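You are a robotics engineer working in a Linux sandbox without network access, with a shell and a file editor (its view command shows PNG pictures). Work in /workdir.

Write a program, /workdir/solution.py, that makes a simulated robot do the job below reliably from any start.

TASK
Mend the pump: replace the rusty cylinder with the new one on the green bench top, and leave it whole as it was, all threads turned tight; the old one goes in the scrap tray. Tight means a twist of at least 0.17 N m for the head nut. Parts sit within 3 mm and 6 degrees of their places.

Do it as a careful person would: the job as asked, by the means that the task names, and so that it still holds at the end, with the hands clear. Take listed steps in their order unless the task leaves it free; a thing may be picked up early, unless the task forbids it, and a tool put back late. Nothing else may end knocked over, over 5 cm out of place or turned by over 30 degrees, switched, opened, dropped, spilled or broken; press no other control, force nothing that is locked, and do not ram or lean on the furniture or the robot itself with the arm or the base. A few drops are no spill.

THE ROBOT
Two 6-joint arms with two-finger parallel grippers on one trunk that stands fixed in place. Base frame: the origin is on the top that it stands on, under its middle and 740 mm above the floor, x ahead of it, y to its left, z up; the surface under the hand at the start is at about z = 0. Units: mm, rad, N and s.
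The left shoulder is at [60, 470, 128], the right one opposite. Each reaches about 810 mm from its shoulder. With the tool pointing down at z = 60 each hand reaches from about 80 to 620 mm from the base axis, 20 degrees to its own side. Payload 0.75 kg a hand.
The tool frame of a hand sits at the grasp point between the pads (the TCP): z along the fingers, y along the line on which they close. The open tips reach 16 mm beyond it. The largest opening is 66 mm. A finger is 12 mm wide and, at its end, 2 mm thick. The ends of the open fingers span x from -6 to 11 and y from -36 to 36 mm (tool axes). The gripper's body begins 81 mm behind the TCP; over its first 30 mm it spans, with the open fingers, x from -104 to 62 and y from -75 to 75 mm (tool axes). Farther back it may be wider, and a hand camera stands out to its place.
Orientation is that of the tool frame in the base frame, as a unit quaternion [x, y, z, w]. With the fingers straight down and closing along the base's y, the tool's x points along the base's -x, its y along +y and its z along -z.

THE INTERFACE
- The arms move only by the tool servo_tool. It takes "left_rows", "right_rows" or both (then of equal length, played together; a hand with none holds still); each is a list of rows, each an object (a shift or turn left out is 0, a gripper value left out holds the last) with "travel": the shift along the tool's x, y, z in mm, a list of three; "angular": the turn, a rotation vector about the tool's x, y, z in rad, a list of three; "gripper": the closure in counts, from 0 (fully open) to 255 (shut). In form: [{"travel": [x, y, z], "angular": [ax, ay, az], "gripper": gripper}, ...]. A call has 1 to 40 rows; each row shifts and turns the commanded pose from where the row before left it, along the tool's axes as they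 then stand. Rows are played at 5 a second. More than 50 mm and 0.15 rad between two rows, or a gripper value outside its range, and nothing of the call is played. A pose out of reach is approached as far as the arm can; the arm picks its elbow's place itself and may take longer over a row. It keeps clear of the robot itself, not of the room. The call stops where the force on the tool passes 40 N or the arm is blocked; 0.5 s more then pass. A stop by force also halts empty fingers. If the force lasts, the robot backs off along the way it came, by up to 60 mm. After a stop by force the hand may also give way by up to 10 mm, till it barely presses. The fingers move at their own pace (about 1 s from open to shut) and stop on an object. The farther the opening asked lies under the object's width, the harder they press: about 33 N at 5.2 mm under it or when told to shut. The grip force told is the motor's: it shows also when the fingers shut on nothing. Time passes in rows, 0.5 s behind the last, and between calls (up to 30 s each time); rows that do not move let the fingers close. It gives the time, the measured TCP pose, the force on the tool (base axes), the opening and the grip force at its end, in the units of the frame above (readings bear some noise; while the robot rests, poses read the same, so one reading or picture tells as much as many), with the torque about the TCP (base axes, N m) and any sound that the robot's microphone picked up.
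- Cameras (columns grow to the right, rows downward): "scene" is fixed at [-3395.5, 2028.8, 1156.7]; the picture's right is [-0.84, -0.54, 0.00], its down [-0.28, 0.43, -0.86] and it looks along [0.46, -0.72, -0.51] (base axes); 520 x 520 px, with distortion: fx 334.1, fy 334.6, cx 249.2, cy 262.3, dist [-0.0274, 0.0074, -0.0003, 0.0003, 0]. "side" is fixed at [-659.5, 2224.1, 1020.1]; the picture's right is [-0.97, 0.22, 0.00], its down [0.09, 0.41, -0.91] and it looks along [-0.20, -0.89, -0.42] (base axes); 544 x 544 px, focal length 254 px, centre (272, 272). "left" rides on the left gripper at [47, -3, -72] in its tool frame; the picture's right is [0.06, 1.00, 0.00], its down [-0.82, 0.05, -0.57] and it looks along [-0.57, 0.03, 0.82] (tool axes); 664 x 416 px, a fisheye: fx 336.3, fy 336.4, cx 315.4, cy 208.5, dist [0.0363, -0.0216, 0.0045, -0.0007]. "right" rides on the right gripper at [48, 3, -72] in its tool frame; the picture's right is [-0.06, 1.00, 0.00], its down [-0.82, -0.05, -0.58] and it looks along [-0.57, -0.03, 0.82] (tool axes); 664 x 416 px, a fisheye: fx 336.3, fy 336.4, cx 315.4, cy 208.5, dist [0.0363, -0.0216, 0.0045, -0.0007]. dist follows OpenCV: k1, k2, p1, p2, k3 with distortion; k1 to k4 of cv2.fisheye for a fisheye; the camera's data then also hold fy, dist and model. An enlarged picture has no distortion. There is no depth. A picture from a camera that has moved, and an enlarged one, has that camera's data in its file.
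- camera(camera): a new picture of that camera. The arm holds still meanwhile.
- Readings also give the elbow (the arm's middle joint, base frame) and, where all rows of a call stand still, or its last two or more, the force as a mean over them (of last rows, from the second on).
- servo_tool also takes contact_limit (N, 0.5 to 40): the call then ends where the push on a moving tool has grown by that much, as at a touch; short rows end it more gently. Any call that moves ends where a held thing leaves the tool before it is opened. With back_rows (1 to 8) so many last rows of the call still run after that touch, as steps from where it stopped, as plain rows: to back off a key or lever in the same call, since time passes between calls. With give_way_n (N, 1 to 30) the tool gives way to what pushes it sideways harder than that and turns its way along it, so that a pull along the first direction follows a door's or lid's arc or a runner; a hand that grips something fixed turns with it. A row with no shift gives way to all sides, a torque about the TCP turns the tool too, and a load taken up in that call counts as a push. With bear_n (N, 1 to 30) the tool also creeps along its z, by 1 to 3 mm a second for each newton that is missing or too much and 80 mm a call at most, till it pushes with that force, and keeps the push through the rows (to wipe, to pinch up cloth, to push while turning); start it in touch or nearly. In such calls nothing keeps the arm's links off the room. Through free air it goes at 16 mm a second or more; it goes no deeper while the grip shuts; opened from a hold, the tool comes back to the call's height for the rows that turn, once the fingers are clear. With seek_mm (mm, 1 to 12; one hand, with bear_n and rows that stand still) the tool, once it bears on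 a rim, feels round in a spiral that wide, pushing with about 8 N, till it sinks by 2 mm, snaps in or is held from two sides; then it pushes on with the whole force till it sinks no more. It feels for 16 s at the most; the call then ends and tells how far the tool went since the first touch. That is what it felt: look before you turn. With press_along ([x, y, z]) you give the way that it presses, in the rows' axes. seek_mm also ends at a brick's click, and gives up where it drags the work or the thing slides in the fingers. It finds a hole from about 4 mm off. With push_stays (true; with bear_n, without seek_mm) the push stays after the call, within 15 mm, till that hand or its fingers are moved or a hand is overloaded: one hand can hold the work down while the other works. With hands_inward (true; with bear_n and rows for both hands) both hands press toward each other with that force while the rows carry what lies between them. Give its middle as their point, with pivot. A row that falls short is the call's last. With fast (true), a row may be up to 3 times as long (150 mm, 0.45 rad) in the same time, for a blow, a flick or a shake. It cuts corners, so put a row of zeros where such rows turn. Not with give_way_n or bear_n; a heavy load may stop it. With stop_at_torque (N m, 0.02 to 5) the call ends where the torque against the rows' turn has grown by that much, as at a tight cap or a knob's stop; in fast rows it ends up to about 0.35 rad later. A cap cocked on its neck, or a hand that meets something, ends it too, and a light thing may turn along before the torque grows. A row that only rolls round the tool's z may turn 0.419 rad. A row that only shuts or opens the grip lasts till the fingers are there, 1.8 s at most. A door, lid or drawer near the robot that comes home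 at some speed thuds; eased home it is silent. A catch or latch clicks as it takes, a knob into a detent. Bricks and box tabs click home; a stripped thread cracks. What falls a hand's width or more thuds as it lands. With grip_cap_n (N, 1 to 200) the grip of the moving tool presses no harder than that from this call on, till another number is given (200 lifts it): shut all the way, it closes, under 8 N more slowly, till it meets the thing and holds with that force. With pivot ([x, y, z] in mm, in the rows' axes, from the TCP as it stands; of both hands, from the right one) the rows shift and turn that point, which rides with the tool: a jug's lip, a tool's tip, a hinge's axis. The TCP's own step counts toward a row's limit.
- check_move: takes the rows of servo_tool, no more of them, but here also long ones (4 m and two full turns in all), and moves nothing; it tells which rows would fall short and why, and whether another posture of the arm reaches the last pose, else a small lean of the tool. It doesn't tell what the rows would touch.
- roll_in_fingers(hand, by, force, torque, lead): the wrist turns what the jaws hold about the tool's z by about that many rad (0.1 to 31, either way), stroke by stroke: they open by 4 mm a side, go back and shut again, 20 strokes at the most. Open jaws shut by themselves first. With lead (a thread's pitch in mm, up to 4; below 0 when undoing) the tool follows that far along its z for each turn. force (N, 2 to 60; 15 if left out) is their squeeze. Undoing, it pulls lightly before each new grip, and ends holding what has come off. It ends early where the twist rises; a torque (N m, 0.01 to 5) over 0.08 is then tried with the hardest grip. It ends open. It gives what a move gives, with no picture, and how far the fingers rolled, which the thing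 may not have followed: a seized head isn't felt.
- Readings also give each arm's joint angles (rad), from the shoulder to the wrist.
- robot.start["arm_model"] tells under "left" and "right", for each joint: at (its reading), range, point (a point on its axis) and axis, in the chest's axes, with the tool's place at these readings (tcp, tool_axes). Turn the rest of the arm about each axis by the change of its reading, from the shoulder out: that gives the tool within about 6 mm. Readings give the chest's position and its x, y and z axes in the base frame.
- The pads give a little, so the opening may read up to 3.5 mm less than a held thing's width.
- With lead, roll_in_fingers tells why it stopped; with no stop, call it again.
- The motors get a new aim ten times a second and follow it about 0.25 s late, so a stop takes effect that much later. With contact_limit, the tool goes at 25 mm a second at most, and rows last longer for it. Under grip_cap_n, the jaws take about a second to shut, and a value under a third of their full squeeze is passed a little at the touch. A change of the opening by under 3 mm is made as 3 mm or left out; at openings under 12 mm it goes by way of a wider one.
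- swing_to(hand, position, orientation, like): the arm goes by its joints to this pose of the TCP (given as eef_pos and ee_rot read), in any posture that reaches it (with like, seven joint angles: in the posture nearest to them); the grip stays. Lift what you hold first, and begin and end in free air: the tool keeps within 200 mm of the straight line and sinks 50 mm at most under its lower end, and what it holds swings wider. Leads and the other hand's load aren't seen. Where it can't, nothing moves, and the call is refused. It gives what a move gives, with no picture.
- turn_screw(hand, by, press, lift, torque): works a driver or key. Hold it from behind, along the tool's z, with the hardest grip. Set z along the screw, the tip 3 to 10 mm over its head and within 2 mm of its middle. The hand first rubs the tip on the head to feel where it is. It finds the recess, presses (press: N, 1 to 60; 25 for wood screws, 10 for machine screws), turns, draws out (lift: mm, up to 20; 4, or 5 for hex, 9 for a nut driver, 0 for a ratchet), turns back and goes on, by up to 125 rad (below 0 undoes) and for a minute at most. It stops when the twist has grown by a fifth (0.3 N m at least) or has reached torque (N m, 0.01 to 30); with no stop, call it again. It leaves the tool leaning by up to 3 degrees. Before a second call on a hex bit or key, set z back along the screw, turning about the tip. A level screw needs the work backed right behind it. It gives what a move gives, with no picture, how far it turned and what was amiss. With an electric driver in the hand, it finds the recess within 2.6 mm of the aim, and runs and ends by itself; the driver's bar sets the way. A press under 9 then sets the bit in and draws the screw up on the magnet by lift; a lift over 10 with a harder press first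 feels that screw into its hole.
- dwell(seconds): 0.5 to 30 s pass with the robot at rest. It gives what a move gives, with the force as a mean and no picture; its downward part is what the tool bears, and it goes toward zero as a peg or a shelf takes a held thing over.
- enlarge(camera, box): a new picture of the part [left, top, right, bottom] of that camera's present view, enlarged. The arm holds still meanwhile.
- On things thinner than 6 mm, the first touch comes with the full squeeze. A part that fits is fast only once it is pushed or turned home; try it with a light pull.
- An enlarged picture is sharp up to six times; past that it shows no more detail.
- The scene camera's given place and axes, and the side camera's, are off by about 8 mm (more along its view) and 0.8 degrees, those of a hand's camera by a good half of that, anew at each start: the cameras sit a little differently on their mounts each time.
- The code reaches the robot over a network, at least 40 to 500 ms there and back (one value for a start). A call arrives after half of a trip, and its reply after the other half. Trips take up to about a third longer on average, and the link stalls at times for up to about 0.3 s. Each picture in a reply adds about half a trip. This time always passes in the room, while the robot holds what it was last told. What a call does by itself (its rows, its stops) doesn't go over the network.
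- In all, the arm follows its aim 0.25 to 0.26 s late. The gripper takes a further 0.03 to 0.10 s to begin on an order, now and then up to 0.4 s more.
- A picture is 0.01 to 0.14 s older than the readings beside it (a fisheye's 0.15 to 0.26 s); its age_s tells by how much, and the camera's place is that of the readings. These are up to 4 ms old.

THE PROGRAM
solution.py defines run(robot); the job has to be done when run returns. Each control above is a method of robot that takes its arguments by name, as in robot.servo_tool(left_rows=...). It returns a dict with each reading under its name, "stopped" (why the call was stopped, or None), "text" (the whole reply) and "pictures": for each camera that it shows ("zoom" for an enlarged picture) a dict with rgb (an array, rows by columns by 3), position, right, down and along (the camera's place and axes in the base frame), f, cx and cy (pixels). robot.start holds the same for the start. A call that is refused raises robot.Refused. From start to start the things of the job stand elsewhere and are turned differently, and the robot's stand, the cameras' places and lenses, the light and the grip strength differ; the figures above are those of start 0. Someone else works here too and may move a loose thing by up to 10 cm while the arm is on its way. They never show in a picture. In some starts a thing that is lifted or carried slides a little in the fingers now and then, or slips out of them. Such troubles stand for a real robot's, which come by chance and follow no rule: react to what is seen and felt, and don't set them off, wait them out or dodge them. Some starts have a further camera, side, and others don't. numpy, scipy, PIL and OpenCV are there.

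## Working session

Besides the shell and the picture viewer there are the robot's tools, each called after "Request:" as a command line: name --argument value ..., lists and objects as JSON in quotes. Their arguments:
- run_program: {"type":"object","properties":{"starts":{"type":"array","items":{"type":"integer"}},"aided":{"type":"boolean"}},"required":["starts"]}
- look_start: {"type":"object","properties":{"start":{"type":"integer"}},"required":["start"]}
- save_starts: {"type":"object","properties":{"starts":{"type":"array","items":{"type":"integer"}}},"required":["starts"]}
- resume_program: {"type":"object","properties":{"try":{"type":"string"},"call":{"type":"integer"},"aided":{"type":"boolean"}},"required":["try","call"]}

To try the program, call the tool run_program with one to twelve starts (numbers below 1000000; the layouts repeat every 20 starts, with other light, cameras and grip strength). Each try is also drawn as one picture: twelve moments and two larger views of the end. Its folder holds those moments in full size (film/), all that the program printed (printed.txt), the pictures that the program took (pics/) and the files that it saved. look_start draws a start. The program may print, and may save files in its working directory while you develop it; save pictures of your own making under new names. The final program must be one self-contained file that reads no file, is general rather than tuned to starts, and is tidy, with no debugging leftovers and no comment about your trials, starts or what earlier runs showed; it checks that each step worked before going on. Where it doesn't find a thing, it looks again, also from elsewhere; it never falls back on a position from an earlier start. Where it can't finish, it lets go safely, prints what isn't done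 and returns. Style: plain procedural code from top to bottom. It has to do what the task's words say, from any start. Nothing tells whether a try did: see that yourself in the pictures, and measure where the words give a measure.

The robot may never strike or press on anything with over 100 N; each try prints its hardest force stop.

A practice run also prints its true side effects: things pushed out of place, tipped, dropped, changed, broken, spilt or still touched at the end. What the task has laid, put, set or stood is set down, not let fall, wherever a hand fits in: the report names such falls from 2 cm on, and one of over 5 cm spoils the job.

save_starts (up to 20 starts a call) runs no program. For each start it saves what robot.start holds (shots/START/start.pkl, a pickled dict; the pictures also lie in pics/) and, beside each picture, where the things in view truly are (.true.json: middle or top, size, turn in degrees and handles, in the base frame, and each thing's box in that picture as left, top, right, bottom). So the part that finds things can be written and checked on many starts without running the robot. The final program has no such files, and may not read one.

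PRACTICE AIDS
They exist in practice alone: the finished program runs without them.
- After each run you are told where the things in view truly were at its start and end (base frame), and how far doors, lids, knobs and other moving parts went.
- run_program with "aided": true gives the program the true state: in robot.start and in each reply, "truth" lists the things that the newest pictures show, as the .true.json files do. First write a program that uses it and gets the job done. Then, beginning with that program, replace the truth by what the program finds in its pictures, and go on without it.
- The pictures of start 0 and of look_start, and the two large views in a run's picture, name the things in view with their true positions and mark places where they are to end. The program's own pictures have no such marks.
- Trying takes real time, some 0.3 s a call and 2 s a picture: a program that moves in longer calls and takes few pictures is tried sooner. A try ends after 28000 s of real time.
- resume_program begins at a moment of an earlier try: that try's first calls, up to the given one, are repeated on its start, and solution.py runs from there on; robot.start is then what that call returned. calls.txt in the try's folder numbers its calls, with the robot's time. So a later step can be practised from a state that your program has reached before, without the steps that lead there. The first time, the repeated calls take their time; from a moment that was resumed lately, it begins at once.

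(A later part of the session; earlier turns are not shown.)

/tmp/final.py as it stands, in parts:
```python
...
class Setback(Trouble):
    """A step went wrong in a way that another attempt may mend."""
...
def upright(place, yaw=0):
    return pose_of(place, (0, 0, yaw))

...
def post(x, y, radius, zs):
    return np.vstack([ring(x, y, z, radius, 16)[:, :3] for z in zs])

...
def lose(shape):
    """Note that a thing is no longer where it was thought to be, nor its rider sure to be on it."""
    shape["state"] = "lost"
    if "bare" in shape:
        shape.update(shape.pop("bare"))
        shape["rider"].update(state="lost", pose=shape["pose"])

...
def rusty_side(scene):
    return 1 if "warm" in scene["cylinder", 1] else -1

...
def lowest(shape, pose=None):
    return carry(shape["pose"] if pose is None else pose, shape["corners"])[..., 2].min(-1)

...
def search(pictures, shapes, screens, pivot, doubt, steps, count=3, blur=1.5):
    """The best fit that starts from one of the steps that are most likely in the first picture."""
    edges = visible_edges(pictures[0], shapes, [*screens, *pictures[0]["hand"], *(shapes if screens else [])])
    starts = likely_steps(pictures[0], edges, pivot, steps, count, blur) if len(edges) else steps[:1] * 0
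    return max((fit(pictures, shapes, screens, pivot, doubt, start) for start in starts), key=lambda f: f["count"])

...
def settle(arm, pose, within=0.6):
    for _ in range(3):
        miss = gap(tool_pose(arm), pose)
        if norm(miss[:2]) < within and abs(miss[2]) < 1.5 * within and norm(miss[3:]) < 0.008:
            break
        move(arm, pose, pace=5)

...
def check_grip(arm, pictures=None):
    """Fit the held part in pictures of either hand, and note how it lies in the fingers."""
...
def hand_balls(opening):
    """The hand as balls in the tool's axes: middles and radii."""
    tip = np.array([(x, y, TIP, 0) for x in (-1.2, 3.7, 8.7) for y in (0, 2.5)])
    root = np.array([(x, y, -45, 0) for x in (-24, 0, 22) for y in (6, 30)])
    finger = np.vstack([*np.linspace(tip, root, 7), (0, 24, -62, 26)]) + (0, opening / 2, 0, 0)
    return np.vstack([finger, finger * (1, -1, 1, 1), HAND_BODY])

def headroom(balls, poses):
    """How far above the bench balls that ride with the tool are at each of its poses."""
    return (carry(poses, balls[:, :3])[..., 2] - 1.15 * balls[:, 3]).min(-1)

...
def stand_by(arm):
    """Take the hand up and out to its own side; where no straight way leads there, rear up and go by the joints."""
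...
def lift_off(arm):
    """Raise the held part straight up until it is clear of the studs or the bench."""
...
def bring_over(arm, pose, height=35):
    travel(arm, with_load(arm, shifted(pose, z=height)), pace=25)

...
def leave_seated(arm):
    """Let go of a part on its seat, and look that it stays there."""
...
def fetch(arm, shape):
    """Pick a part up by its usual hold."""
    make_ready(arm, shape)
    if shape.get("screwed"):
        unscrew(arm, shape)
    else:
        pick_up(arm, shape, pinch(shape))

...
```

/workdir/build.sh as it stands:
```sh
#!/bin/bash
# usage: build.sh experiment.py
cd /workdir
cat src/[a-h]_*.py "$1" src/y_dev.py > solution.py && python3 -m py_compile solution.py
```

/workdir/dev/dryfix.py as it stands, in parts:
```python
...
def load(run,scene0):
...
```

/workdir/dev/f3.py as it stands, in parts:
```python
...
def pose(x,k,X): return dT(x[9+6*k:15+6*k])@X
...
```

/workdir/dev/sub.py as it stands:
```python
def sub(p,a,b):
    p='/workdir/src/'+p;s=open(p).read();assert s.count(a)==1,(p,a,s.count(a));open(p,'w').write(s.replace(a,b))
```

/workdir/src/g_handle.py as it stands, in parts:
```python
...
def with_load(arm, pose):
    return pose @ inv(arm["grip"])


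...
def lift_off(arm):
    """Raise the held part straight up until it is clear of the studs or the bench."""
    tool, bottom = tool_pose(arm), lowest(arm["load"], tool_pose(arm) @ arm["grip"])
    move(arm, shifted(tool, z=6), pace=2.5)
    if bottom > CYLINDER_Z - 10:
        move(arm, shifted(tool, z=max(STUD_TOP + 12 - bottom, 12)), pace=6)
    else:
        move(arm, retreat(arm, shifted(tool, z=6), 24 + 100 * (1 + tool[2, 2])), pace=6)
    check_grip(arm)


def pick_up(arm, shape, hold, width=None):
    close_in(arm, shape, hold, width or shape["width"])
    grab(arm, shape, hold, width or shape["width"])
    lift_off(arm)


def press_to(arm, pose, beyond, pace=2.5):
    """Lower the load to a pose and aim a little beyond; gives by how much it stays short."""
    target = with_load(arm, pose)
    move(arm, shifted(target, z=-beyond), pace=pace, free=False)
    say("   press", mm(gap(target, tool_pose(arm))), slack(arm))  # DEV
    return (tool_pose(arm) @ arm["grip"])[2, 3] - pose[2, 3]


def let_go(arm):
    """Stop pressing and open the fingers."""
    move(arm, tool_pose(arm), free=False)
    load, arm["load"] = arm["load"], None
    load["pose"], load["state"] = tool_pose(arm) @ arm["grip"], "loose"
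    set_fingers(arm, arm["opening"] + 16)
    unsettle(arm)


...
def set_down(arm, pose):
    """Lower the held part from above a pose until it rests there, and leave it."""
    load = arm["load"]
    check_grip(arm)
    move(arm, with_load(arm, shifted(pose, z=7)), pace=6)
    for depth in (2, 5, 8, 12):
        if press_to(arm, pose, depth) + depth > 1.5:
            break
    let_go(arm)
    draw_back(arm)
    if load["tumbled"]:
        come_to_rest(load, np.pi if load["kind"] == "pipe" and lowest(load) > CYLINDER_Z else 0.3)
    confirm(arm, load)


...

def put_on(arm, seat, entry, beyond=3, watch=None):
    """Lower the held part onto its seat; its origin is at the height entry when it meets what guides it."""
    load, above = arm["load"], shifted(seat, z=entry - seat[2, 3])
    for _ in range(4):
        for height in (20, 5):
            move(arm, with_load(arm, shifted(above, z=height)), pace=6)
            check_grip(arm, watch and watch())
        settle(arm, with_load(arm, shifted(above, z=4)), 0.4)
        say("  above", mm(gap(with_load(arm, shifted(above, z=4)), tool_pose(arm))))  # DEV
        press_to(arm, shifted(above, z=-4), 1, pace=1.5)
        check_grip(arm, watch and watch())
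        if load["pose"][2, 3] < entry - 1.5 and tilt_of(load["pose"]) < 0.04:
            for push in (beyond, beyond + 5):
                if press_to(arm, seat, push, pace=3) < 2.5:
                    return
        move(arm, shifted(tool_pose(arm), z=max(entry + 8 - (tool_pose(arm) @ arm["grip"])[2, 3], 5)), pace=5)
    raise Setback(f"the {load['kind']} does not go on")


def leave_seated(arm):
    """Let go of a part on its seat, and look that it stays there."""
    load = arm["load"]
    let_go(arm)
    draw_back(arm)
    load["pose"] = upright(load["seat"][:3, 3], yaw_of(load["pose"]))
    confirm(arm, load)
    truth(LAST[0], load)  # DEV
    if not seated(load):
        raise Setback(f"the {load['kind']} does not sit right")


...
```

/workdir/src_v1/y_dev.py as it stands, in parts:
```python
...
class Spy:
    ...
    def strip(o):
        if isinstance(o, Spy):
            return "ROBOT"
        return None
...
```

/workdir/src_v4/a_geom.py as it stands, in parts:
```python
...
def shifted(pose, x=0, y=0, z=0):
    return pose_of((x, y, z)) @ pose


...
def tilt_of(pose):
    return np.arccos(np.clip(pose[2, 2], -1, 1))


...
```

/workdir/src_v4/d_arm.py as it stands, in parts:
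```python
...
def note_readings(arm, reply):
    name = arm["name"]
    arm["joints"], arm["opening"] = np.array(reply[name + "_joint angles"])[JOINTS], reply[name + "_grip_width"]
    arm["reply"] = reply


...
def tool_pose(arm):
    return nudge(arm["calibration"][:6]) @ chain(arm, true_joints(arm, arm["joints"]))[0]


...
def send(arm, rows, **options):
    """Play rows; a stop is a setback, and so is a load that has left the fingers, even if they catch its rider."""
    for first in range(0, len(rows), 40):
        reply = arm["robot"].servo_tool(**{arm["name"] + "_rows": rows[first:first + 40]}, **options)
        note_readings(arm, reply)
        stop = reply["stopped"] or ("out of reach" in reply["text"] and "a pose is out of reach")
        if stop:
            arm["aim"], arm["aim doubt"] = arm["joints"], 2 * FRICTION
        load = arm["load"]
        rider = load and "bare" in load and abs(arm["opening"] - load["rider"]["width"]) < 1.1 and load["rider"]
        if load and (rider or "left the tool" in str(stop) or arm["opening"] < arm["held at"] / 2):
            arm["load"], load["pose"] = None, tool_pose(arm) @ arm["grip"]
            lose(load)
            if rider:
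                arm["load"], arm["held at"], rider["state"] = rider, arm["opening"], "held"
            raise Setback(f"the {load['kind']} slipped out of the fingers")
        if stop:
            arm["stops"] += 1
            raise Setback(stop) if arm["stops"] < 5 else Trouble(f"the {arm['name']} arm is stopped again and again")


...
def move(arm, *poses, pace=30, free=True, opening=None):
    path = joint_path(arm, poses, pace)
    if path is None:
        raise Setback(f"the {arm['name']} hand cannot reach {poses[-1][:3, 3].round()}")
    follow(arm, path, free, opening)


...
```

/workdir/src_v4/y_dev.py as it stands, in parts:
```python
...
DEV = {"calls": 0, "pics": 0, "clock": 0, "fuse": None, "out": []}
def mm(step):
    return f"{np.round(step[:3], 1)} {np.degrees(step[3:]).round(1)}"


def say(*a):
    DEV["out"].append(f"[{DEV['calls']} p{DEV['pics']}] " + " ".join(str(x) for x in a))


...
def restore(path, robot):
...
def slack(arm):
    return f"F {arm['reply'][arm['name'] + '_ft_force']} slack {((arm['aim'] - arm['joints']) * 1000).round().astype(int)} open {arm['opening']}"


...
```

View /workdir/v/x.png

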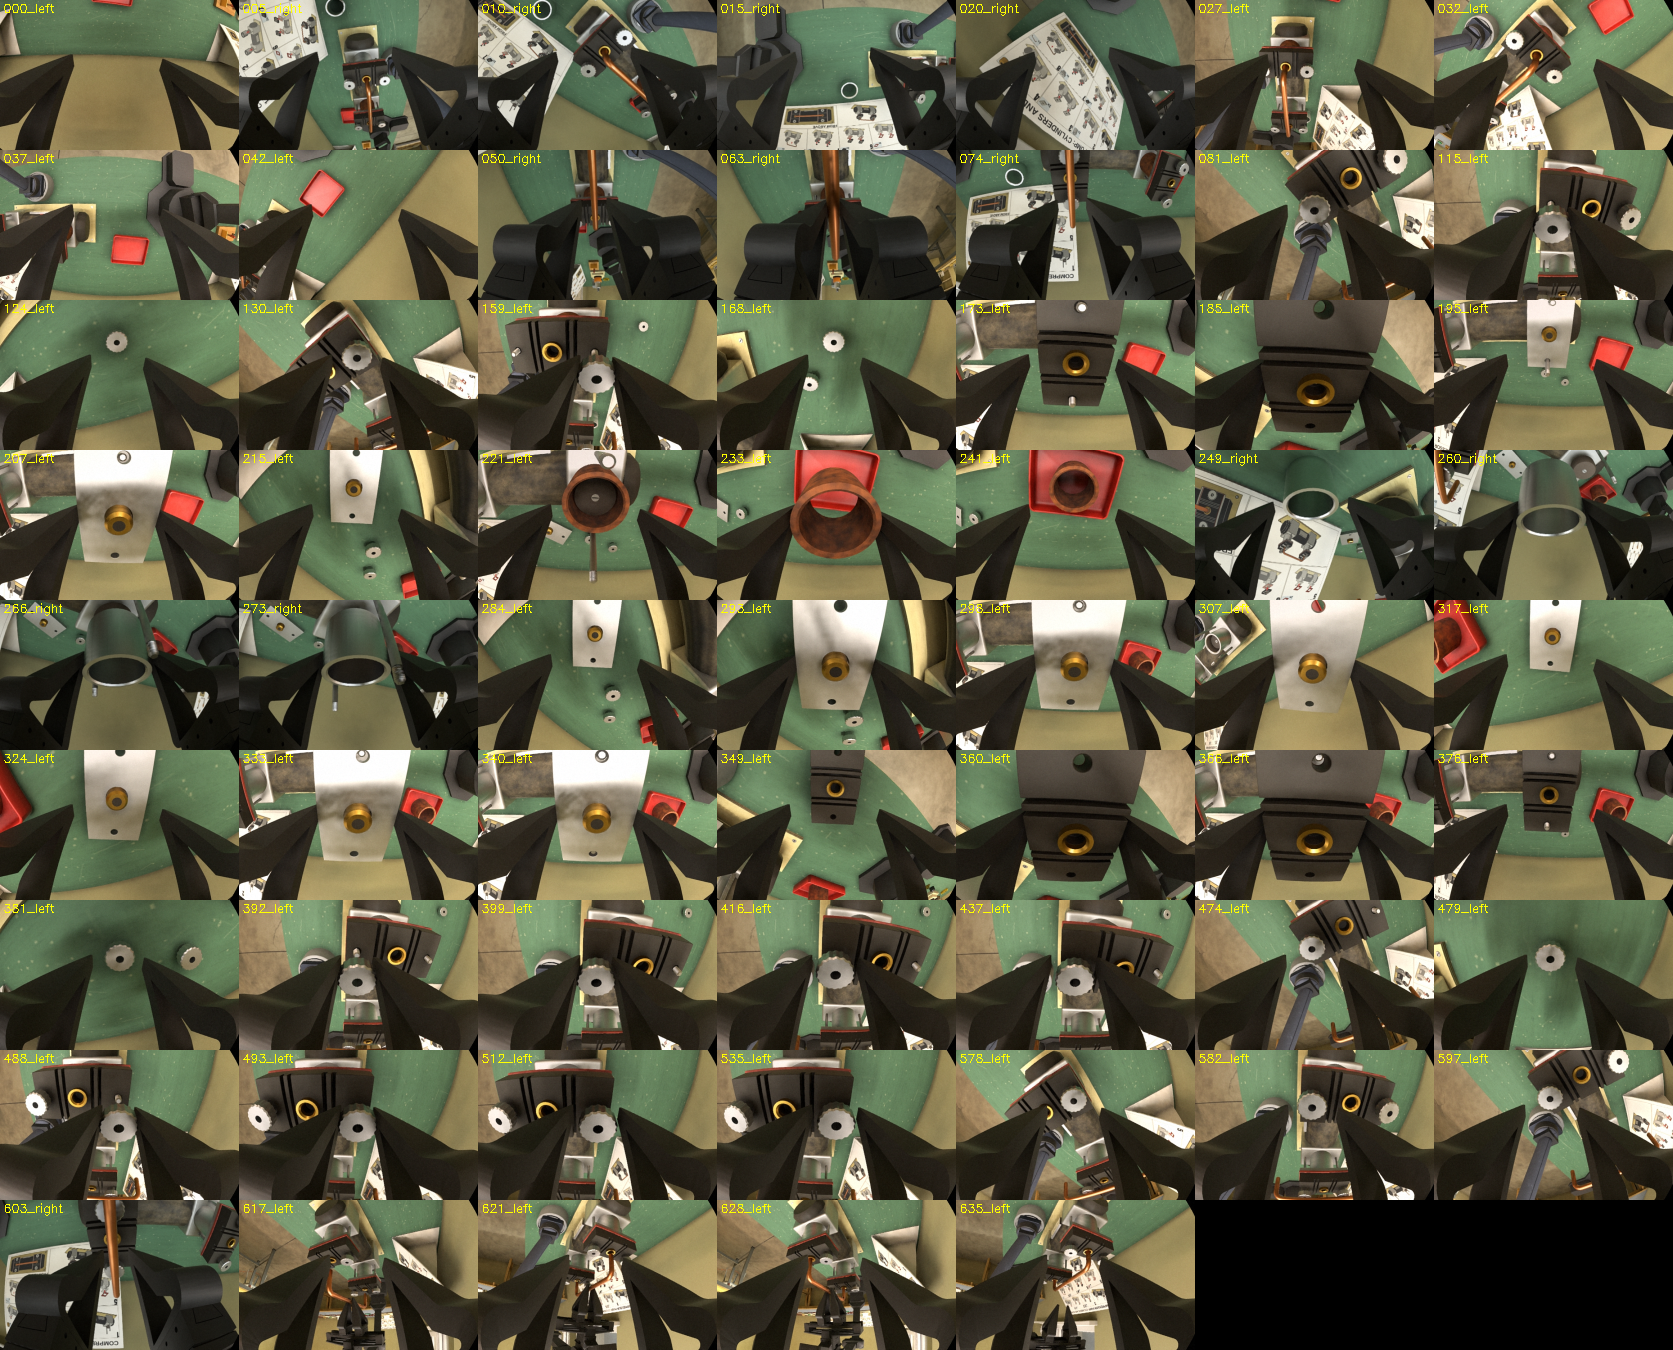

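```bash
cd /workdir; cp -r src src_v5; cd dev; python3 - <<'E'
from sub import sub
sub('d_arm.py','''        reply = arm["robot"].servo_tool(**{arm["name"] + "_rows": rows[first:first + 40]}, **options)
        note_readings(arm, reply)
''','''        before = arm["opening"]
        reply = arm["robot"].servo_tool(**{arm["name"] + "_rows": rows[first:first + 40]}, **options)
        note_readings(arm, reply)
''')
sub('d_arm.py','''        load = arm["load"]
        rider = load and "bare" in load and abs(arm["opening"] - load["rider"]["width"]) < 1.1 and load["rider"]
        if load and (rider or "left the tool" in str(stop) or arm["opening"] < arm["held at"] / 2):
            arm["load"], load["pose"] = None, tool_pose(arm) @ arm["grip"]
            lose(load)
            if rider:
''','''        load, left = arm["load"], "left the tool" in str(stop)
        rider = load and "bare" in load and load["rider"]
        caught = rider and (left or arm["opening"] < before - 1.4) and abs(arm["opening"] - rider["width"]) < 1.1
        if load and (caught or left or arm["opening"] < arm["held at"] / 2):
            arm["load"], load["pose"] = None, tool_pose(arm) @ arm["grip"]
            lose(load)
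            if caught:
''')
sub('g_handle.py','''def let_go(arm):''','''def tips_clear(arm, pose):
    """A pose for the load, raised by as much as the fingers would reach below the load."""
    tips = headroom(hand_balls(arm["opening"]), with_load(arm, pose))
    return shifted(pose, z=max(lowest(arm["load"], pose) - tips, 0))


def let_go(arm):''')
sub('g_handle.py','''    check_grip(arm)
    move(arm, with_load(arm, shifted(pose, z=7)), pace=6)
    for depth in (2, 5, 8, 12):
        if press_to(arm, pose, depth) + depth > 1.5:
            break
    let_go(arm)
''','''    check_grip(arm)
    release = tips_clear(arm, pose)
    move(arm, with_load(arm, shifted(release, z=7)), pace=6)
    for depth in (2, 5, 8, 12):
        if press_to(arm, release, depth) + depth > 1.5:
            break
    let_go(arm)
    load["pose"] = shifted(load["pose"], z=pose[2, 3] - release[2, 3])
''')
sub('g_handle.py','''def put_on(arm, seat,''','''def wiggle_to(arm, pose):
    """Lower the load to a pose on its guides, circling where it sticks; gives whether it gets there."""
    for radius in (1, 2, 3):
        if press_to(arm, pose, 1) < 4:
            return True
        move(arm, *[with_load(arm, shifted(pose, x, y)) for x, y, _ in post(0, 0, radius, [0])], pace=3, free=False)
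    return press_to(arm, pose, 1) < 4


def put_on(arm, seat,''')
sub('g_handle.py','''        if load["pose"][2, 3] < entry - 1.5 and tilt_of(load["pose"]) < 0.04:
            for push in (beyond, beyond + 5):
                if press_to(arm, seat, push, pace=3) < 2.5:
                    return
''','''        entered = load["pose"][2, 3] < entry - 1.5 and tilt_of(load["pose"]) < 0.04
        if entered and (entry < seat[2, 3] + 25 or wiggle_to(arm, shifted(above, z=-18))):
            if any(press_to(arm, tips_clear(arm, seat), push, pace=3) < 2.5 for push in (beyond, beyond + 5)):
                return
''')
E
cd ..; grep -n "def shifted" -A6 src/a_geom.py; ls runs/054_start*/ck_*; cat dev/full.py; grep -n "CHECKPOINT" runs/054_start214/dev.txt runs/054_start201/dev.txt runs/054_start121/dev.txt runs/054_start213/dev.txt
```

```text
39:def shifted(pose, x=0, y=0, z=0):
40-    return pose_of((x, y, z)) @ pose
41-
42-
43-def stepped(pose, step):
44-    """The pose shifted and turned about its own origin, in the outer axes."""
45-    new = pose_of(turn=step[3:]) @ pose
runs/054_start121/ck_build_head.pkl
runs/054_start121/ck_call530.pkl
runs/054_start121/ck_fit_cylinder.pkl
runs/054_start121/ck_fit_nuts.pkl
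runs/054_start121/ck_fit_pipe.pkl
runs/054_start121/ck_park_pipe.pkl
runs/054_start121/ck_scrap_cylinder.pkl
runs/054_start121/ck_strip_head.pkl
runs/054_start121/ck_take_stock.pkl
runs/054_start201/ck_build_head.pkl
runs/054_start201/ck_fit_cylinder.pkl
runs/054_start201/ck_fit_nuts.pkl
runs/054_start201/ck_fit_pipe.pkl
runs/054_start201/ck_park_pipe.pkl
runs/054_start201/ck_scrap_cylinder.pkl
runs/054_start201/ck_strip_head.pkl
runs/054_start201/ck_take_stock.pkl
runs/054_start213/ck_build_head.pkl
runs/054_start213/ck_call216.pkl
runs/054_start213/ck_call248.pkl
runs/054_start213/ck_fit_cylinder.pkl
runs/054_start213/ck_fit_nuts.pkl
runs/054_start213/ck_fit_pipe.pkl
runs/054_start213/ck_park_pipe.pkl
runs/054_start213/ck_scrap_cylinder.pkl
runs/054_start213/ck_strip_head.pkl
runs/054_start213/ck_take_stock.pkl
runs/054_start214/ck_build_head.pkl
runs/054_start214/ck_fit_cylinder.pkl
runs/054_start214/ck_fit_nuts.pkl
runs/054_start214/ck_fit_pipe.pkl
runs/054_start214/ck_park_pipe.pkl
runs/054_start214/ck_scrap_cylinder.pkl
runs/054_start214/ck_strip_head.pkl
runs/054_start214/ck_take_stock.pkl
def main(robot):
    job(robot)
runs/054_start214/dev.txt:6:[36 p16] CHECKPOINT take_stock
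runs/054_start214/dev.txt:16:[58 p21] CHECKPOINT park_pipe
runs/054_start214/dev.txt:55:[175 p43] CHECKPOINT strip_head
runs/054_start214/dev.txt:68:[196 p49] CHECKPOINT scrap_cylinder
runs/054_start214/dev.txt:93:[232 p58] CHECKPOINT fit_cylinder
runs/054_start214/dev.txt:133:[290 p72] CHECKPOINT build_head
runs/054_start214/dev.txt:183:[508 p100] CHECKPOINT fit_nuts
runs/054_start214/dev.txt:200:[545 p111] CHECKPOINT fit_pipe
runs/054_start201/dev.txt:7:[36 p16] CHECKPOINT take_stock
runs/054_start201/dev.txt:17:[59 p21] CHECKPOINT park_pipe
runs/054_start201/dev.txt:56:[181 p43] CHECKPOINT strip_head
runs/054_start201/dev.txt:66:[202 p49] CHECKPOINT scrap_cylinder
runs/054_start201/dev.txt:90:[238 p58] CHECKPOINT fit_cylinder
runs/054_start201/dev.txt:128:[293 p72] CHECKPOINT build_head
runs/054_start201/dev.txt:178:[505 p100] CHECKPOINT fit_nuts
runs/054_start201/dev.txt:211:[576 p123] CHECKPOINT fit_pipe
runs/054_start121/dev.txt:7:[36 p16] CHECKPOINT take_stock
runs/054_start121/dev.txt:16:[58 p21] CHECKPOINT park_pipe
runs/054_start121/dev.txt:54:[177 p43] CHECKPOINT strip_head
runs/054_start121/dev.txt:64:[197 p49] CHECKPOINT scrap_cylinder
runs/054_start121/dev.txt:89:[233 p58] CHECKPOINT fit_cylinder
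runs/054_start121/dev.txt:127:[289 p72] CHECKPOINT build_head
runs/054_start121/dev.txt:177:[491 p100] CHECKPOINT fit_nuts
runs/054_start121/dev.txt:195:[530 p111] CHECKPOINT call530
runs/054_start121/dev.txt:200:[554 p118] CHECKPOINT fit_pipe
runs/054_start213/dev.txt:8:[36 p16] CHECKPOINT take_stock
runs/054_start213/dev.txt:17:[58 p21] CHECKPOINT park_pipe
runs/054_start213/dev.txt:60:[177 p43] CHECKPOINT strip_head
runs/054_start213/dev.txt:70:[199 p49] CHECKPOINT scrap_cylinder
runs/054_start213/dev.txt:84:[216 p52] CHECKPOINT call216
runs/054_start213/dev.txt:97:[248 p60] CHECKPOINT call248
runs/054_start213/dev.txt:129:[308 p76] CHECKPOINT fit_cylinder
runs/054_start213/dev.txt:172:[367 p90] CHECKPOINT build_head
runs/054_start213/dev.txt:223:[577 p118] CHECKPOINT fit_nuts
runs/054_start213/dev.txt:240:[614 p129] CHECKPOINT fit_pipe
```

```bash
cd /workdir; cat > dev/tjam.py <<'E'
def main(robot):
    arms = DEV["arms"] = restore(f"/workdir/runs/054_start{WHICH}/ck_fit_cylinder.pkl", robot)
    DEV["arm"] = arms[0]
    for arm in arms:
        stand_by(arm)
    near = sorted(arms, key=lambda arm: arm["side"] != rusty_side(arm["scene"]))[0]
    scene = near["scene"]
    for kind in ("plate", "gasket"):
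        shape, entry = scene[kind, near["side"]], STUD_TOP - 1
        fetch(near, shape)
        bring_over(near, upright((*shape["seat"][:2, 3], entry)), 20)
        for k in range(8):
            size, angle = (1.2, 1.7)[k % 2], k * np.pi * 3 / 4
            say("BIAS", kind, size, round(np.degrees(angle)) % 360)
            try:
                put_on(near, shifted(shape["seat"], size * np.cos(angle), size * np.sin(angle)), entry)
                say("ON")
            except Setback as s:
                say("FAILED", s)
            lift_off(near)
        put_on(near, shape["seat"], entry)
        leave_seated(near)
    for arm in arms:
        stand_by(arm)
    print("done")
E
(echo 'WHICH = "201"'; cat dev/tjam.py) > dev/tmp.py; ./build.sh dev/tmp.py
```

```text
(no output)
```

Request:
resume_program --try "054_start201" --call 238

```text
start 201: the program ran to its end; ended at 1150 s after 299 calls; force stops 1, the hardest at 40 N; side effects: none; picture: runs/063_start201/film.png
truly, at the start (base frame, mm): cylinder middle [179.0, -219.0, 25.0], turned 48.0 degrees; valve plate middle [125.0, 125.0, 154.0], turned -90.0 degrees; head gasket middle [125.0, 125.0, 160.0], turned -90.0 degrees; head cover middle [125.0, 125.0, 176.0], turned -90.0 degrees; cylinder middle [125.0, -65.0, 125.0], turned -90.0 degrees; valve plate middle [125.0, -65.0, 154.0], turned -90.0 degrees; head gasket middle [125.0, -65.0, 160.0], turned -90.0 degrees; head cover middle [125.0, -65.0, 175.0], turned -90.0 degrees; copper pipe middle [125.0, 30.0, 203.0], turned -90.0 degrees; head nut middle [164.0, 125.0, 194.0], turned -90.0 degrees; rusty cylinder middle [125.0, 125.0, 125.0], turned -90.0 degrees; pump scrap top [213.0, 317.0, 4.0], turned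 -95.0 degrees; leaflet middle [339.0, -265.0, 133.0], turned -90.0 degrees; scrap tray middle [213.0, 317.0, 13.0], turned -95.0 degrees
truly, at the end (base frame, mm): cylinder middle [126.0, 125.0, 125.0], turned 34.0 degrees; valve plate middle [122.0, 115.0, 178.0], turned -72.0 degrees; outlet valve middle [48.0, 28.0, 7.0], turned -137.0 degrees; head gasket middle [-51.0, 189.0, 2.0], turned -60.0 degrees; head cover middle [-51.0, 189.0, 18.0], turned -60.0 degrees; cylinder middle [125.0, -65.0, 125.0], turned -90.0 degrees; valve plate middle [125.0, -65.0, 154.0], turned -90.0 degrees; head gasket middle [125.0, -65.0, 160.0], turned -90.0 degrees; head cover middle [125.0, -65.0, 175.0], turned -90.0 degrees; copper pipe middle [125.0, -65.0, 189.0], turned -180.0 degrees; head nut middle [278.0, 127.0, 10.0], turned -176.0 degrees; head nut middle [310.0, 189.0, 10.0], turned 122.0 degrees; head nut middle [86.0, -65.0, 194.0], turned -90.0 degrees; head nut middle [164.0, -65.0, 194.0], turned -90.0 degrees; rusty cylinder middle [215.0, 316.0, 29.0], turned -90.0 degrees; pump scrap top [213.0, 317.0, 4.0], turned -95.0 degrees
EXC Setback('the valve is not where it was')
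```

```bash
cd /workdir; d=$(ls -d runs/*_start201 | tail -1); grep -E "BIAS|press|ON|FAILED|!|Trace|Error|spot" $d/dev.txt | cut -c1-130
```

```text
[4 p1]    spot left 0.97 117 plate [-1.1 -0.4 -0.6] [-0.  -0.1 -0. ] at [139.9  -6.4   0.2]
[4 p1]    spot left 0.94 68 valve [-0.3  0.3 -0.5] [ 0.  0. -0.] at [139.6  -6.2  -0.3]
[6 p2]    spot left 0.84 111 plate [ 0.2 -0.1  0.1] [ 0.  -0.2 -0.1] at [140.1  -6.5   0.2]
[6 p2]    spot left 0.82 59 valve [-0.3  0.2 -0.1] [0. 0. 0.] at [139.8  -6.3   0.1]
[16 p3] BIAS plate 1.2 0
[24 p5]    press [-0.   0.1 -0.5] [-0.1 -0.2  0.1] F [-0.7, -1.0, -1.9] slack [-1  2 -1  2  2 -2] open 55.6
[26 p6]    press [-0.  -0.1  9.9] [-1.3 -0.4 -0.1] F [-0.5, -0.2, 12.8] slack [ -1  19  15   2 -10   0] open 55.6
[28 p6]    press [ 0.3 -0.   9.3] [-1.3 -0.3  0. ] F [0.0, 1.7, 12.0] slack [ 1 19 13  0 -8  1] open 55.6
[30 p6]    press [-0.4 -0.4  9.3] [-1.4 -0.3 -0.1] F [0.5, -1.0, 17.7] slack [-1 19 13  0 -7  0] open 55.6
[32 p6]    press [ 0.  -0.2 -1. ] [ 0.2 -0.1 -0.1] F [1.3, -3.0, 0.8] slack [-1 -2  3  2 -3  0] open 55.6
[33 p6]    press [-0.1 -0.3 -0.5] [-0.1 -0.2 -0.1] F [-1.0, 0.7, 3.6] slack [-2  2  6  3 -5 -1] open 55.6
[33 p6] ON
[36 p7] BIAS plate 1.7 135
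[44 p9]    press [-0.1 -1.4  1. ] [-0.3 -0.1 -0. ] F [0.9, -4.7, 3.2] slack [-1  0  7  1 -1 -1] open 55.6
[46 p10]    press [ 0.3 -1.2  9.6] [-1.5 -0.4 -0.1] F [1.1, -0.9, 13.8] slack [-1 17 16  2 -6  0] open 55.6
[48 p10]    press [ 0.3 -1.2  9.4] [-1.7 -0.4 -0.1] F [0.2, -1.9, 14.8] slack [-1 19 13  2 -2 -1] open 55.6
[50 p10]    press [-0.  -1.3  0. ] [-0.1 -0.3 -0.1] F [0.9, -2.6, -0.6] slack [-3 -2  5  4 -1 -2] open 55.6
[51 p10]    press [ 0.2 -1.2  1.1] [-0.4 -0.2 -0.1] F [0.4, 0.6, 3.4] slack [-2  3 10  3 -7  0] open 55.6
[51 p10] ON
[54 p11] BIAS plate 1.2 270
[62 p13]    press [1.  0.3 3.7] [-0.7 -0.1  0.2] F [0.4, -1.2, 6.3] slack [ 3 10  4  0 -1  0] open 55.6
[72 p16]    press [-0.5 -0.4  3.9] [-0.6 -0.2 -0.1] F [-0.4, 1.8, 0.6] slack [-3  7  8  2 -5 -2] open 55.6
[82 p19]    press [ 0.  -0.8  4.6] [-0.7 -0.1 -0.1] F [1.6, -2.4, 8.7] slack [ 0  7 11  0 -6  1] open 55.6
[92 p22]    press [1.1 0.  4.5] [-0.7 -0.2 -0. ] F [0.3, -2.0, 4.1] slack [ 2  9  7  1 -3  1] open 55.6
[94 p23] FAILED the plate does not go on
[97 p24] BIAS plate 1.7 45
[105 p26]    press [ 0.4  0.3 -0.6] [-0.  -0.1  0. ] F [0.2, -2.0, -1.5] slack [ 0  1  0  2 -1  0] open 55.6
[107 p27]    press [0.7 0.3 9.3] [-1.2 -0.4 -0. ] F [-0.4, 2.7, 11.3] slack [  0  18  13   3 -10   0] open 55.6
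[109 p27]    press [0.6 0.5 9.1] [-1.4 -0.2 -0.1] F [0.1, -2.8, 15.3] slack [ 2 20 10 -1 -7  3] open 55.6
[111 p27]    press [ 0.2  1.  -2. ] [ 0.3 -0.  -0.2] F [0.0, 2.3, -4.9] slack [ 0 -1 -3  1 -2  3] open 55.6
[112 p27]    press [ 0.  -0.1 -0.3] [-0.1  0.  -0.2] F [-0.5, 0.3, 3.6] slack [ 0  2  7  0 -8  3] open 55.6
[112 p27] ON
[115 p28] BIAS plate 1.2 180
[122 p30]    press [-0.4  0.1  4.7] [-0.9 -0.1  0. ] F [0.4, 0.9, 3.4] slack [ 0 12  5 -2 -2 -1] open 55.6
[132 p33]    press [-0.6 -0.1  4.9] [-0.9 -0.1 -0. ] F [-0.9, 1.2, 2.5] slack [ 0 12  6 -2 -2  0] open 55.6
[142 p36]    press [-0.1  1.   3.4] [-0.3  0.1  0.1] F [0.5, 0.8, 1.2] slack [ 2  8  6 -2 -8  0] open 55.6
[152 p39]    press [-0.6  0.3  2. ] [-0.4  0.   0.1] F [1.3, -1.0, 1.9] slack [ 0  6  2 -2 -2 -2] open 55.6
[154 p40]    press [-1.   0.3 13.8] [-2.  -0.4 -0. ] F [0.6, 0.0, 18.4] slack [-2 30 15 -1 -9 -2] open 55.6
[156 p40]    press [-0.6  0.2 13.4] [-2.3 -0.3  0.1] F [-0.9, 0.3, 16.1] slack [ 0 32 11 -3 -3 -2] open 55.6
[158 p40]    press [-0.6 -0.1 13.4] [-2.4 -0.3  0.2] F [1.0, -3.8, 19.1] slack [ 0 33 10 -3  0 -4] open 55.6
[160 p40]    press [-0.3 -1.4 13.3] [-2.5 -0.4  0.2] F [0.6, -2.0, 14.8] slack [ 0 30 13 -3  2 -4] open 55.6
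[161 p40] FAILED the plate does not go on
[164 p41] BIAS plate 1.7 315
[172 p43]    press [0.4 0.3 1.5] [-0.5 -0.2 -0. ] F [0.4, -3.2, 5.5] slack [1 7 0 1 1 1] open 55.6
[174 p44]    press [-0.3  0.  12.4] [-1.9 -0.3 -0. ] F [0.8, -2.8, 19.8] slack [ 0 27 13 -2 -6  1] open 55.6
[176 p44]    press [ 0.1 -0.  11.8] [-1.7 -0.2 -0. ] F [-1.0, -1.4, 18.7] slack [  2  23  16  -3 -10   2] open 55.6
[178 p44]    press [ 0.2 -0.8 11. ] [-1.9 -0.2 -0. ] F [0.3, -1.9, 15.3] slack [ 2 23 13 -3 -3  2] open 55.6
[180 p44]    press [ 0.6 -2.5 10.9] [-2.1 -0.3 -0.1] F [1.0, -3.1, 12.7] slack [ 2 20 16 -3  1  4] open 55.6
[189 p46]    press [0.7 0.9 1.1] [-0.2 -0.2  0.1] F [0.7, -0.3, -2.2] slack [ 1  6  0  3 -2 -1] open 55.6
[191 p47]    press [ 0.3 -0.1 12. ] [-1.8 -0.5 -0.1] F [1.2, -2.0, 17.9] slack [ 0 26 14  1 -7  1] open 54.5
[193 p47]    press [ 1.  -0.2 12.2] [-1.8 -0.5  0.4] F [0.3, -1.1, 13.1] slack [ 2 25 16  1 -8 -5] open 54.5
[195 p47]    press [ 0.7 -0.7 12.6] [-2.  -0.4  0.3] F [1.5, -3.6, 15.8] slack [ 2 25 17 -1 -7 -3] open 54.5
[197 p47]    press [ 0.4 -1.8 12.6] [-2.1 -0.3  0.1] F [0.7, -6.2, 14.6] slack [ 2 23 19 -4 -5  1] open 54.5
[206 p49]    press [ 0.2 -0.1  1.4] [-0.3 -0.1  0.1] F [-0.6, 2.4, -1.8] slack [ 0  4  4  1 -2 -1] open 54.5
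[208 p50]    press [-0.3 -0.3  6.4] [-1.1 -0.1  0. ] F [0.1, 0.6, 5.6] slack [ 1 15  7 -3 -3  1] open 51.0
[210 p50]   ! servo_tool stopped in row 6 (left hand): the held thing left the tool; the commanded pose is now the measured one []
[210 p50] FAILED the plate slipped out of the fingers
[213 p51] BIAS plate 1.2 90
[221 p53]    press [-1.3 -4.1  1.1] [-1.   0.   0.1] F [-0.4, -20.2, -1.6] slack [-4  0  6 -4 12 -4] open 17.0
[223 p54]    press [-1.5 -5.2  3.4] [-1.5 -0.   0.1] F [-0.1, -23.7, -2.6] slack [-5  3  9 -5 14 -5] open 17.3
[224 p54]   ! servo_tool stopped in row 9 (left hand): the force on the tool passed its limit at 40 N (the readings are from after
[224 p54] FAILED stopped in row 9 (left hand): the force on the tool passed its limit at 40 N (the readings are from after the sto
[227 p55] BIAS plate 1.7 225
[235 p57]    press [-0.7 -2.   1.5] [-0.5  0.1  0.1] F [-0.6, -10.5, 1.3] slack [-2  1  7 -3  1 -3] open 17.3
[237 p58]    press [-0.6 -3.   0.5] [-0.7  0.1  0.1] F [-0.9, -7.8, -4.0] slack [-1 -1  6 -3  7 -1] open 17.3
[238 p58]    press [-0.8 -4.   7.5] [-1.9 -0.3  0.2] F [0.9, -9.4, 13.5] slack [-4 15 17 -2  2 -6] open 17.3
[239 p58]    press [-1.1 -4.6  4.8] [-2.3 -0.3 -0. ] F [0.3, -10.8, 15.0] slack [-4 20 19 -3  2 -3] open 17.6
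[248 p60]    press [ -0.3  -2.6 -10.8] [ 1.5  0.2 -0.1] F [2.3, -10.8, 1.5] slack [ -3 -28   0   3   3  -3] open 15.4
[250 p61]    press [ 0.1 -2.8  1.9] [-0.7  0.1  0. ] F [0.1, -8.6, 14.9] slack [ 0 -1 11 -3  1  1] open 15.4
[251 p61]    press [ 0.1 -4.7  5. ] [-1.7 -0.4 -0.2] F [0.9, -13.2, 21.8] slack [-3  9 15  0  6  1] open 13.8
[252 p61]    press [ 0.5 -5.3  1.2] [-2.  -0.3  0. ] F [0.9, -8.6, 15.1] slack [-1 11 17 -1  6 -1] open 12.7
[252 p61] ON
[263 p64]    press [0.1 0.1 5.6] [-0.8 -0.1 -0.3] F [1.1, 0.6, 11.2] slack [ 1 11  9 -2 -6  7] open 12.7
[273 p67]    press [0.6 1.5 5.9] [-1.  -0.4 -0.2] F [-1.4, 0.2, 7.6] slack [ 1 18  2  3 -2  4] open 12.7
[283 p70]    press [0.9 1.  5.5] [-0.6 -0.3  0.3] F [-0.6, -1.0, 9.7] slack [ 1 11  9  3 -9 -5] open 12.7
[292 p73]    press [-0.6 -1.   0.2] [-0.4  0.1  0.1] F [-0.8, -1.0, -4.4] slack [-1  1  2 -3  3 -2] open 12.7
[294 p74]    press [-0.4 -3.7  2.3] [-1.  -0.   0.2] F [0.1, -8.8, 0.4] slack [-2  0  9 -3  6 -4] open 12.7
[295 p74]    press [-0.3 -6.6  2.1] [-1.8 -0.2  0.1] F [1.2, -14.8, 4.4] slack [-3  3 12 -4 17 -4] open 12.7
[299 p75]    spot left 0.46 11 valve [0. 0. 0.] [0. 0. 0.] at [  0.  95. 150.]
[299 p75] Traceback (most recent call last):
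```

```bash
cd /workdir; grep -A3 -h "above" runs/054_start*/dev.txt | grep -A1 "grip.*cylinder" | cut -c1-140 | head -20; cd dev; python3 - <<'E'
from sub import sub
import re
s=open('../src/g_handle.py').read()
a=s.index('def wiggle_to'); b=s.index('def leave_seated')
s=s[:a]+'''def put_on(arm, seat, entry, beyond=3, watch=None):
    """Lower the held part onto its seat; its origin is at the height entry when it meets what guides it.

    It passes the threads of the studs in short steps, and where it catches it is lifted and aimed a little aside.
    """
    load = arm["load"]
    for x, y in ((0, 0), (0, 0), (0.8, 0), (0, 0.8), (-0.8, 0), (0, -0.8)):
        above = shifted(seat, x, y, entry - seat[2, 3])
        for height in (20, 5):
            move(arm, with_load(arm, shifted(above, z=height)), pace=6)
            check_grip(arm, watch and watch())
        settle(arm, with_load(arm, shifted(above, z=4)), 0.4)
        say("  above", mm(gap(with_load(arm, shifted(above, z=4)), tool_pose(arm))))  # DEV
        press_to(arm, shifted(above, z=-4), 1, pace=1.5)
        check_grip(arm, watch and watch())
        entered = load["pose"][2, 3] < entry - 1.5 and tilt_of(load["pose"]) < 0.04
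        depths = (10, 16) if load["kind"] in ("plate", "gasket", "cover") else ()
        if entered and all(press_to(arm, shifted(above, z=-depth), 1) < 3.5 for depth in depths):
            home = tips_clear(arm, shifted(seat, x, y))
            if any(press_to(arm, home, push, pace=3) < 2.5 for push in (beyond, beyond + 5)):
                return
        move(arm, shifted(tool_pose(arm), z=max(entry + 8 - (tool_pose(arm) @ arm["grip"])[2, 3], 5)), pace=5)
    raise Setback(f"the {load['kind']} does not go on")


'''+s[b:]
open('../src/g_handle.py','w').write(s)
s=open('tjam.py').read()
s=s.replace('''                say("FAILED", s)
''','''                say("FAILED", s)
                if not near["load"] or near["load"] is not shape:
                    raise
''')
open('tjam.py','w').write(s)
E
cd ..; (echo 'WHICH = "201"'; cat dev/tjam.py) > dev/tmp.py; ./build.sh dev/tmp.py
```

```text
[227 p57]    grip right 0.89 89 cylinder [ 0.  0. -0.] [ 0.  0. -0.] at [ -0.   94.4 126.6] 0.0
[227 p57]    truth cylinder [  0  95 152] 37/0; rusty cylinder [ 88 285  29] -90/0
--
[232 p57]    grip right 0.81 79 cylinder [ 0.  0. -0.] [ 0.  0. -0.] at [  0.1  95.4 126.6] 0.2
[232 p57]    truth cylinder [  0  95 151] 34/0; rusty cylinder [ 90 286  29] -90/0
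--
[302 p75]    grip right 0.89 96 cylinder [ 0.1 -0.  -0. ] [ 0.   0.1 -0. ] at [ -0.1  95.3 127.2] 0.3
--
--
[226 p57]    grip right 0.84 79 cylinder [-0.1 -0.   0.1] [ 0. -0. -0.] at [ -0.7  95.4 125.5] 0.4
[226 p57]    truth cylinder [ -1  95 151] 179/0; rusty cylinder [156 185  29] -90/0
```

Request:
resume_program --try "054_start201" --call 238

```text
start 201: the program ran to its end; ended at 1632 s after 681 calls; force stops 0; side effects: pump head0 is still touched; picture: runs/064_start201/film.png
truly, at the start (base frame, mm): cylinder middle [179.0, -219.0, 25.0], turned 48.0 degrees; valve plate middle [125.0, 125.0, 154.0], turned -90.0 degrees; head gasket middle [125.0, 125.0, 160.0], turned -90.0 degrees; head cover middle [125.0, 125.0, 176.0], turned -90.0 degrees; cylinder middle [125.0, -65.0, 125.0], turned -90.0 degrees; valve plate middle [125.0, -65.0, 154.0], turned -90.0 degrees; head gasket middle [125.0, -65.0, 160.0], turned -90.0 degrees; head cover middle [125.0, -65.0, 175.0], turned -90.0 degrees; copper pipe middle [125.0, 30.0, 203.0], turned -90.0 degrees; head nut middle [164.0, 125.0, 194.0], turned -90.0 degrees; rusty cylinder middle [125.0, 125.0, 125.0], turned -90.0 degrees; pump scrap top [213.0, 317.0, 4.0], turned -95.0 degrees; leaflet middle [339.0, -265.0, 133.0], turned -90.0 degrees; scrap tray middle [213.0, 317.0, 13.0], turned -95.0 degrees
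truly, at the end (base frame, mm): cylinder middle [125.0, 125.0, 125.0], turned 34.0 degrees; valve plate middle [126.0, 124.0, 154.0], turned -90.0 degrees; head gasket middle [126.0, 121.0, 193.0], turned -90.0 degrees; head cover middle [127.0, 122.0, 225.0], turned -90.0 degrees; cylinder middle [125.0, -65.0, 125.0], turned -90.0 degrees; valve plate middle [125.0, -65.0, 154.0], turned -90.0 degrees; head gasket middle [125.0, -65.0, 160.0], turned -90.0 degrees; head cover middle [125.0, -65.0, 175.0], turned -90.0 degrees; copper pipe middle [125.0, -65.0, 189.0], turned -180.0 degrees; head nut middle [310.0, 189.0, 10.0], turned 122.0 degrees; head nut middle [86.0, -65.0, 194.0], turned -90.0 degrees; head nut middle [164.0, -65.0, 194.0], turned -90.0 degrees; rusty cylinder middle [215.0, 316.0, 29.0], turned -90.0 degrees; pump scrap top [213.0, 317.0, 4.0], turned -95.0 degrees; leaflet middle [339.0, -265.0, 133.0], turned -90.0 degrees; scrap tray middle [213.0, 317.0, 13.0], turned -95.0 degrees
EXC Setback('the gasket slipped out of the fingers')
```

```bash
cd /workdir; cat > dev/jam.py <<'E'
import sys,re,glob
d=sorted(glob.glob(f'/workdir/runs/*_start{sys.argv[1]}'))[-1]
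o=''
for l in open(d+'/dev.txt'):
    m=re.search(r'press \[\s*([-\d.]+)\s+([-\d.]+)\s+([-\d.]+)\s*\].*F \[.*, (.*)\] slack.*open (.*)',l)
    if m: o+=f' {float(m[3]):.1f}({float(m[4]):.0f}N)'; op=m[5]
    elif ' above ' in l: o+=' |'
    elif 'BIAS' in l: o+='\n'+l.split('] ',1)[1].strip()
    elif re.search('ON$|FAILED|!|Trace|Error|SETB',l): o+=' '+l.split('] ',1)[1].strip()[:90]+' '+op
print(o)
E
python3 dev/jam.py 201
```

```text
BIAS plate 1.2 0 | -0.1(-0N) 1.6(2N) 7.3(11N) | -0.4(1N) -0.7(-4N) -1.0(-3N) -0.3(8N) ON 55.6
BIAS plate 1.7 135 | -0.6(2N) 1.5(-3N) 0.1(-1N) 0.2(8N) ON 55.6
BIAS plate 1.2 270 | 3.2(4N) | 2.1(-2N) 8.3(10N) | 1.9(3N) | 4.3(9N) | 3.7(9N) | 2.9(2N) FAILED the plate does not go on 55.6
BIAS plate 1.7 45 | 3.1(8N) | 3.7(-1N) | 3.0(0N) | 2.8(6N) | 3.0(6N) | 2.9(4N) FAILED the plate does not go on 55.6
BIAS plate 1.2 180 | 3.0(5N) | 3.0(2N) | 2.6(6N) | 2.6(5N) | 2.8(1N) | 3.2(5N) FAILED the plate does not go on 55.6
BIAS plate 1.7 315 | 2.7(2N) | 2.5(9N) 8.7(16N) | 3.3(3N) | 2.8(-4N) | 2.8(5N) | 2.4(8N) 9.0(12N) FAILED the plate does not go on 55.6
BIAS plate 1.2 90 | 2.8(4N) | 2.5(4N) | 2.8(8N) | 2.9(4N) | 3.2(8N) | 2.9(3N) FAILED the plate does not go on 55.4
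BIAS plate 1.7 225 | 3.7(10N) | 3.6(7N) | 4.2(7N) | 4.3(6N) | 4.2(10N) | 4.1(2N) FAILED the plate does not go on 55.4 | -1.0(-3N) -1.0(-6N) -0.6(-3N) 0.5(2N)
BIAS gasket 1.2 0 | 0.1(-3N) 1.6(3N) 7.5(10N) | 4.9(11N) | 4.2(9N) | -0.1(-2N) 1.7(4N) 7.8(9N) | 0.0(-4N) 1.6(2N) 7.4(13N) | -1.3(-4N) -1.9(2N) -2.0(2N) -0.8(6N) ON 57.8
BIAS gasket 1.7 135 | -0.2(-4N) -0.5(-2N) 0.0(-6N) -0.1(2N) ON 57.8
BIAS gasket 1.2 270 | 4.2(1N) | 3.7(5N) | 4.3(5N) | -0.9(-5N) 1.5(1N) 7.1(14N) | 4.5(5N) | 4.2(5N) FAILED the gasket does not go on 57.8
BIAS gasket 1.7 45 | -1.0(-4N) 1.4(4N) 7.6(9N) | -0.5(-3N) 1.4(5N) 7.6(8N) | -0.2(-2N) 1.5(2N) 7.8(9N) | -0.8(-5N) -1.4(-4N) -0.4(-2N) 0.1(4N) ON 57.8
BIAS gasket 1.2 180 | 0.1(-3N) 1.5(-3N) 7.6(10N) | -1.4(-1N) -0.1(-1N) -1.0(-4N) -0.3(4N) ON 57.8
BIAS gasket 1.7 315 | 4.0(8N) ! servo_tool  ['heard: thud'] 57.8 FAILED the gasket slipped out of the fingers 57.8 Traceback (most recent call last): 57.8
```

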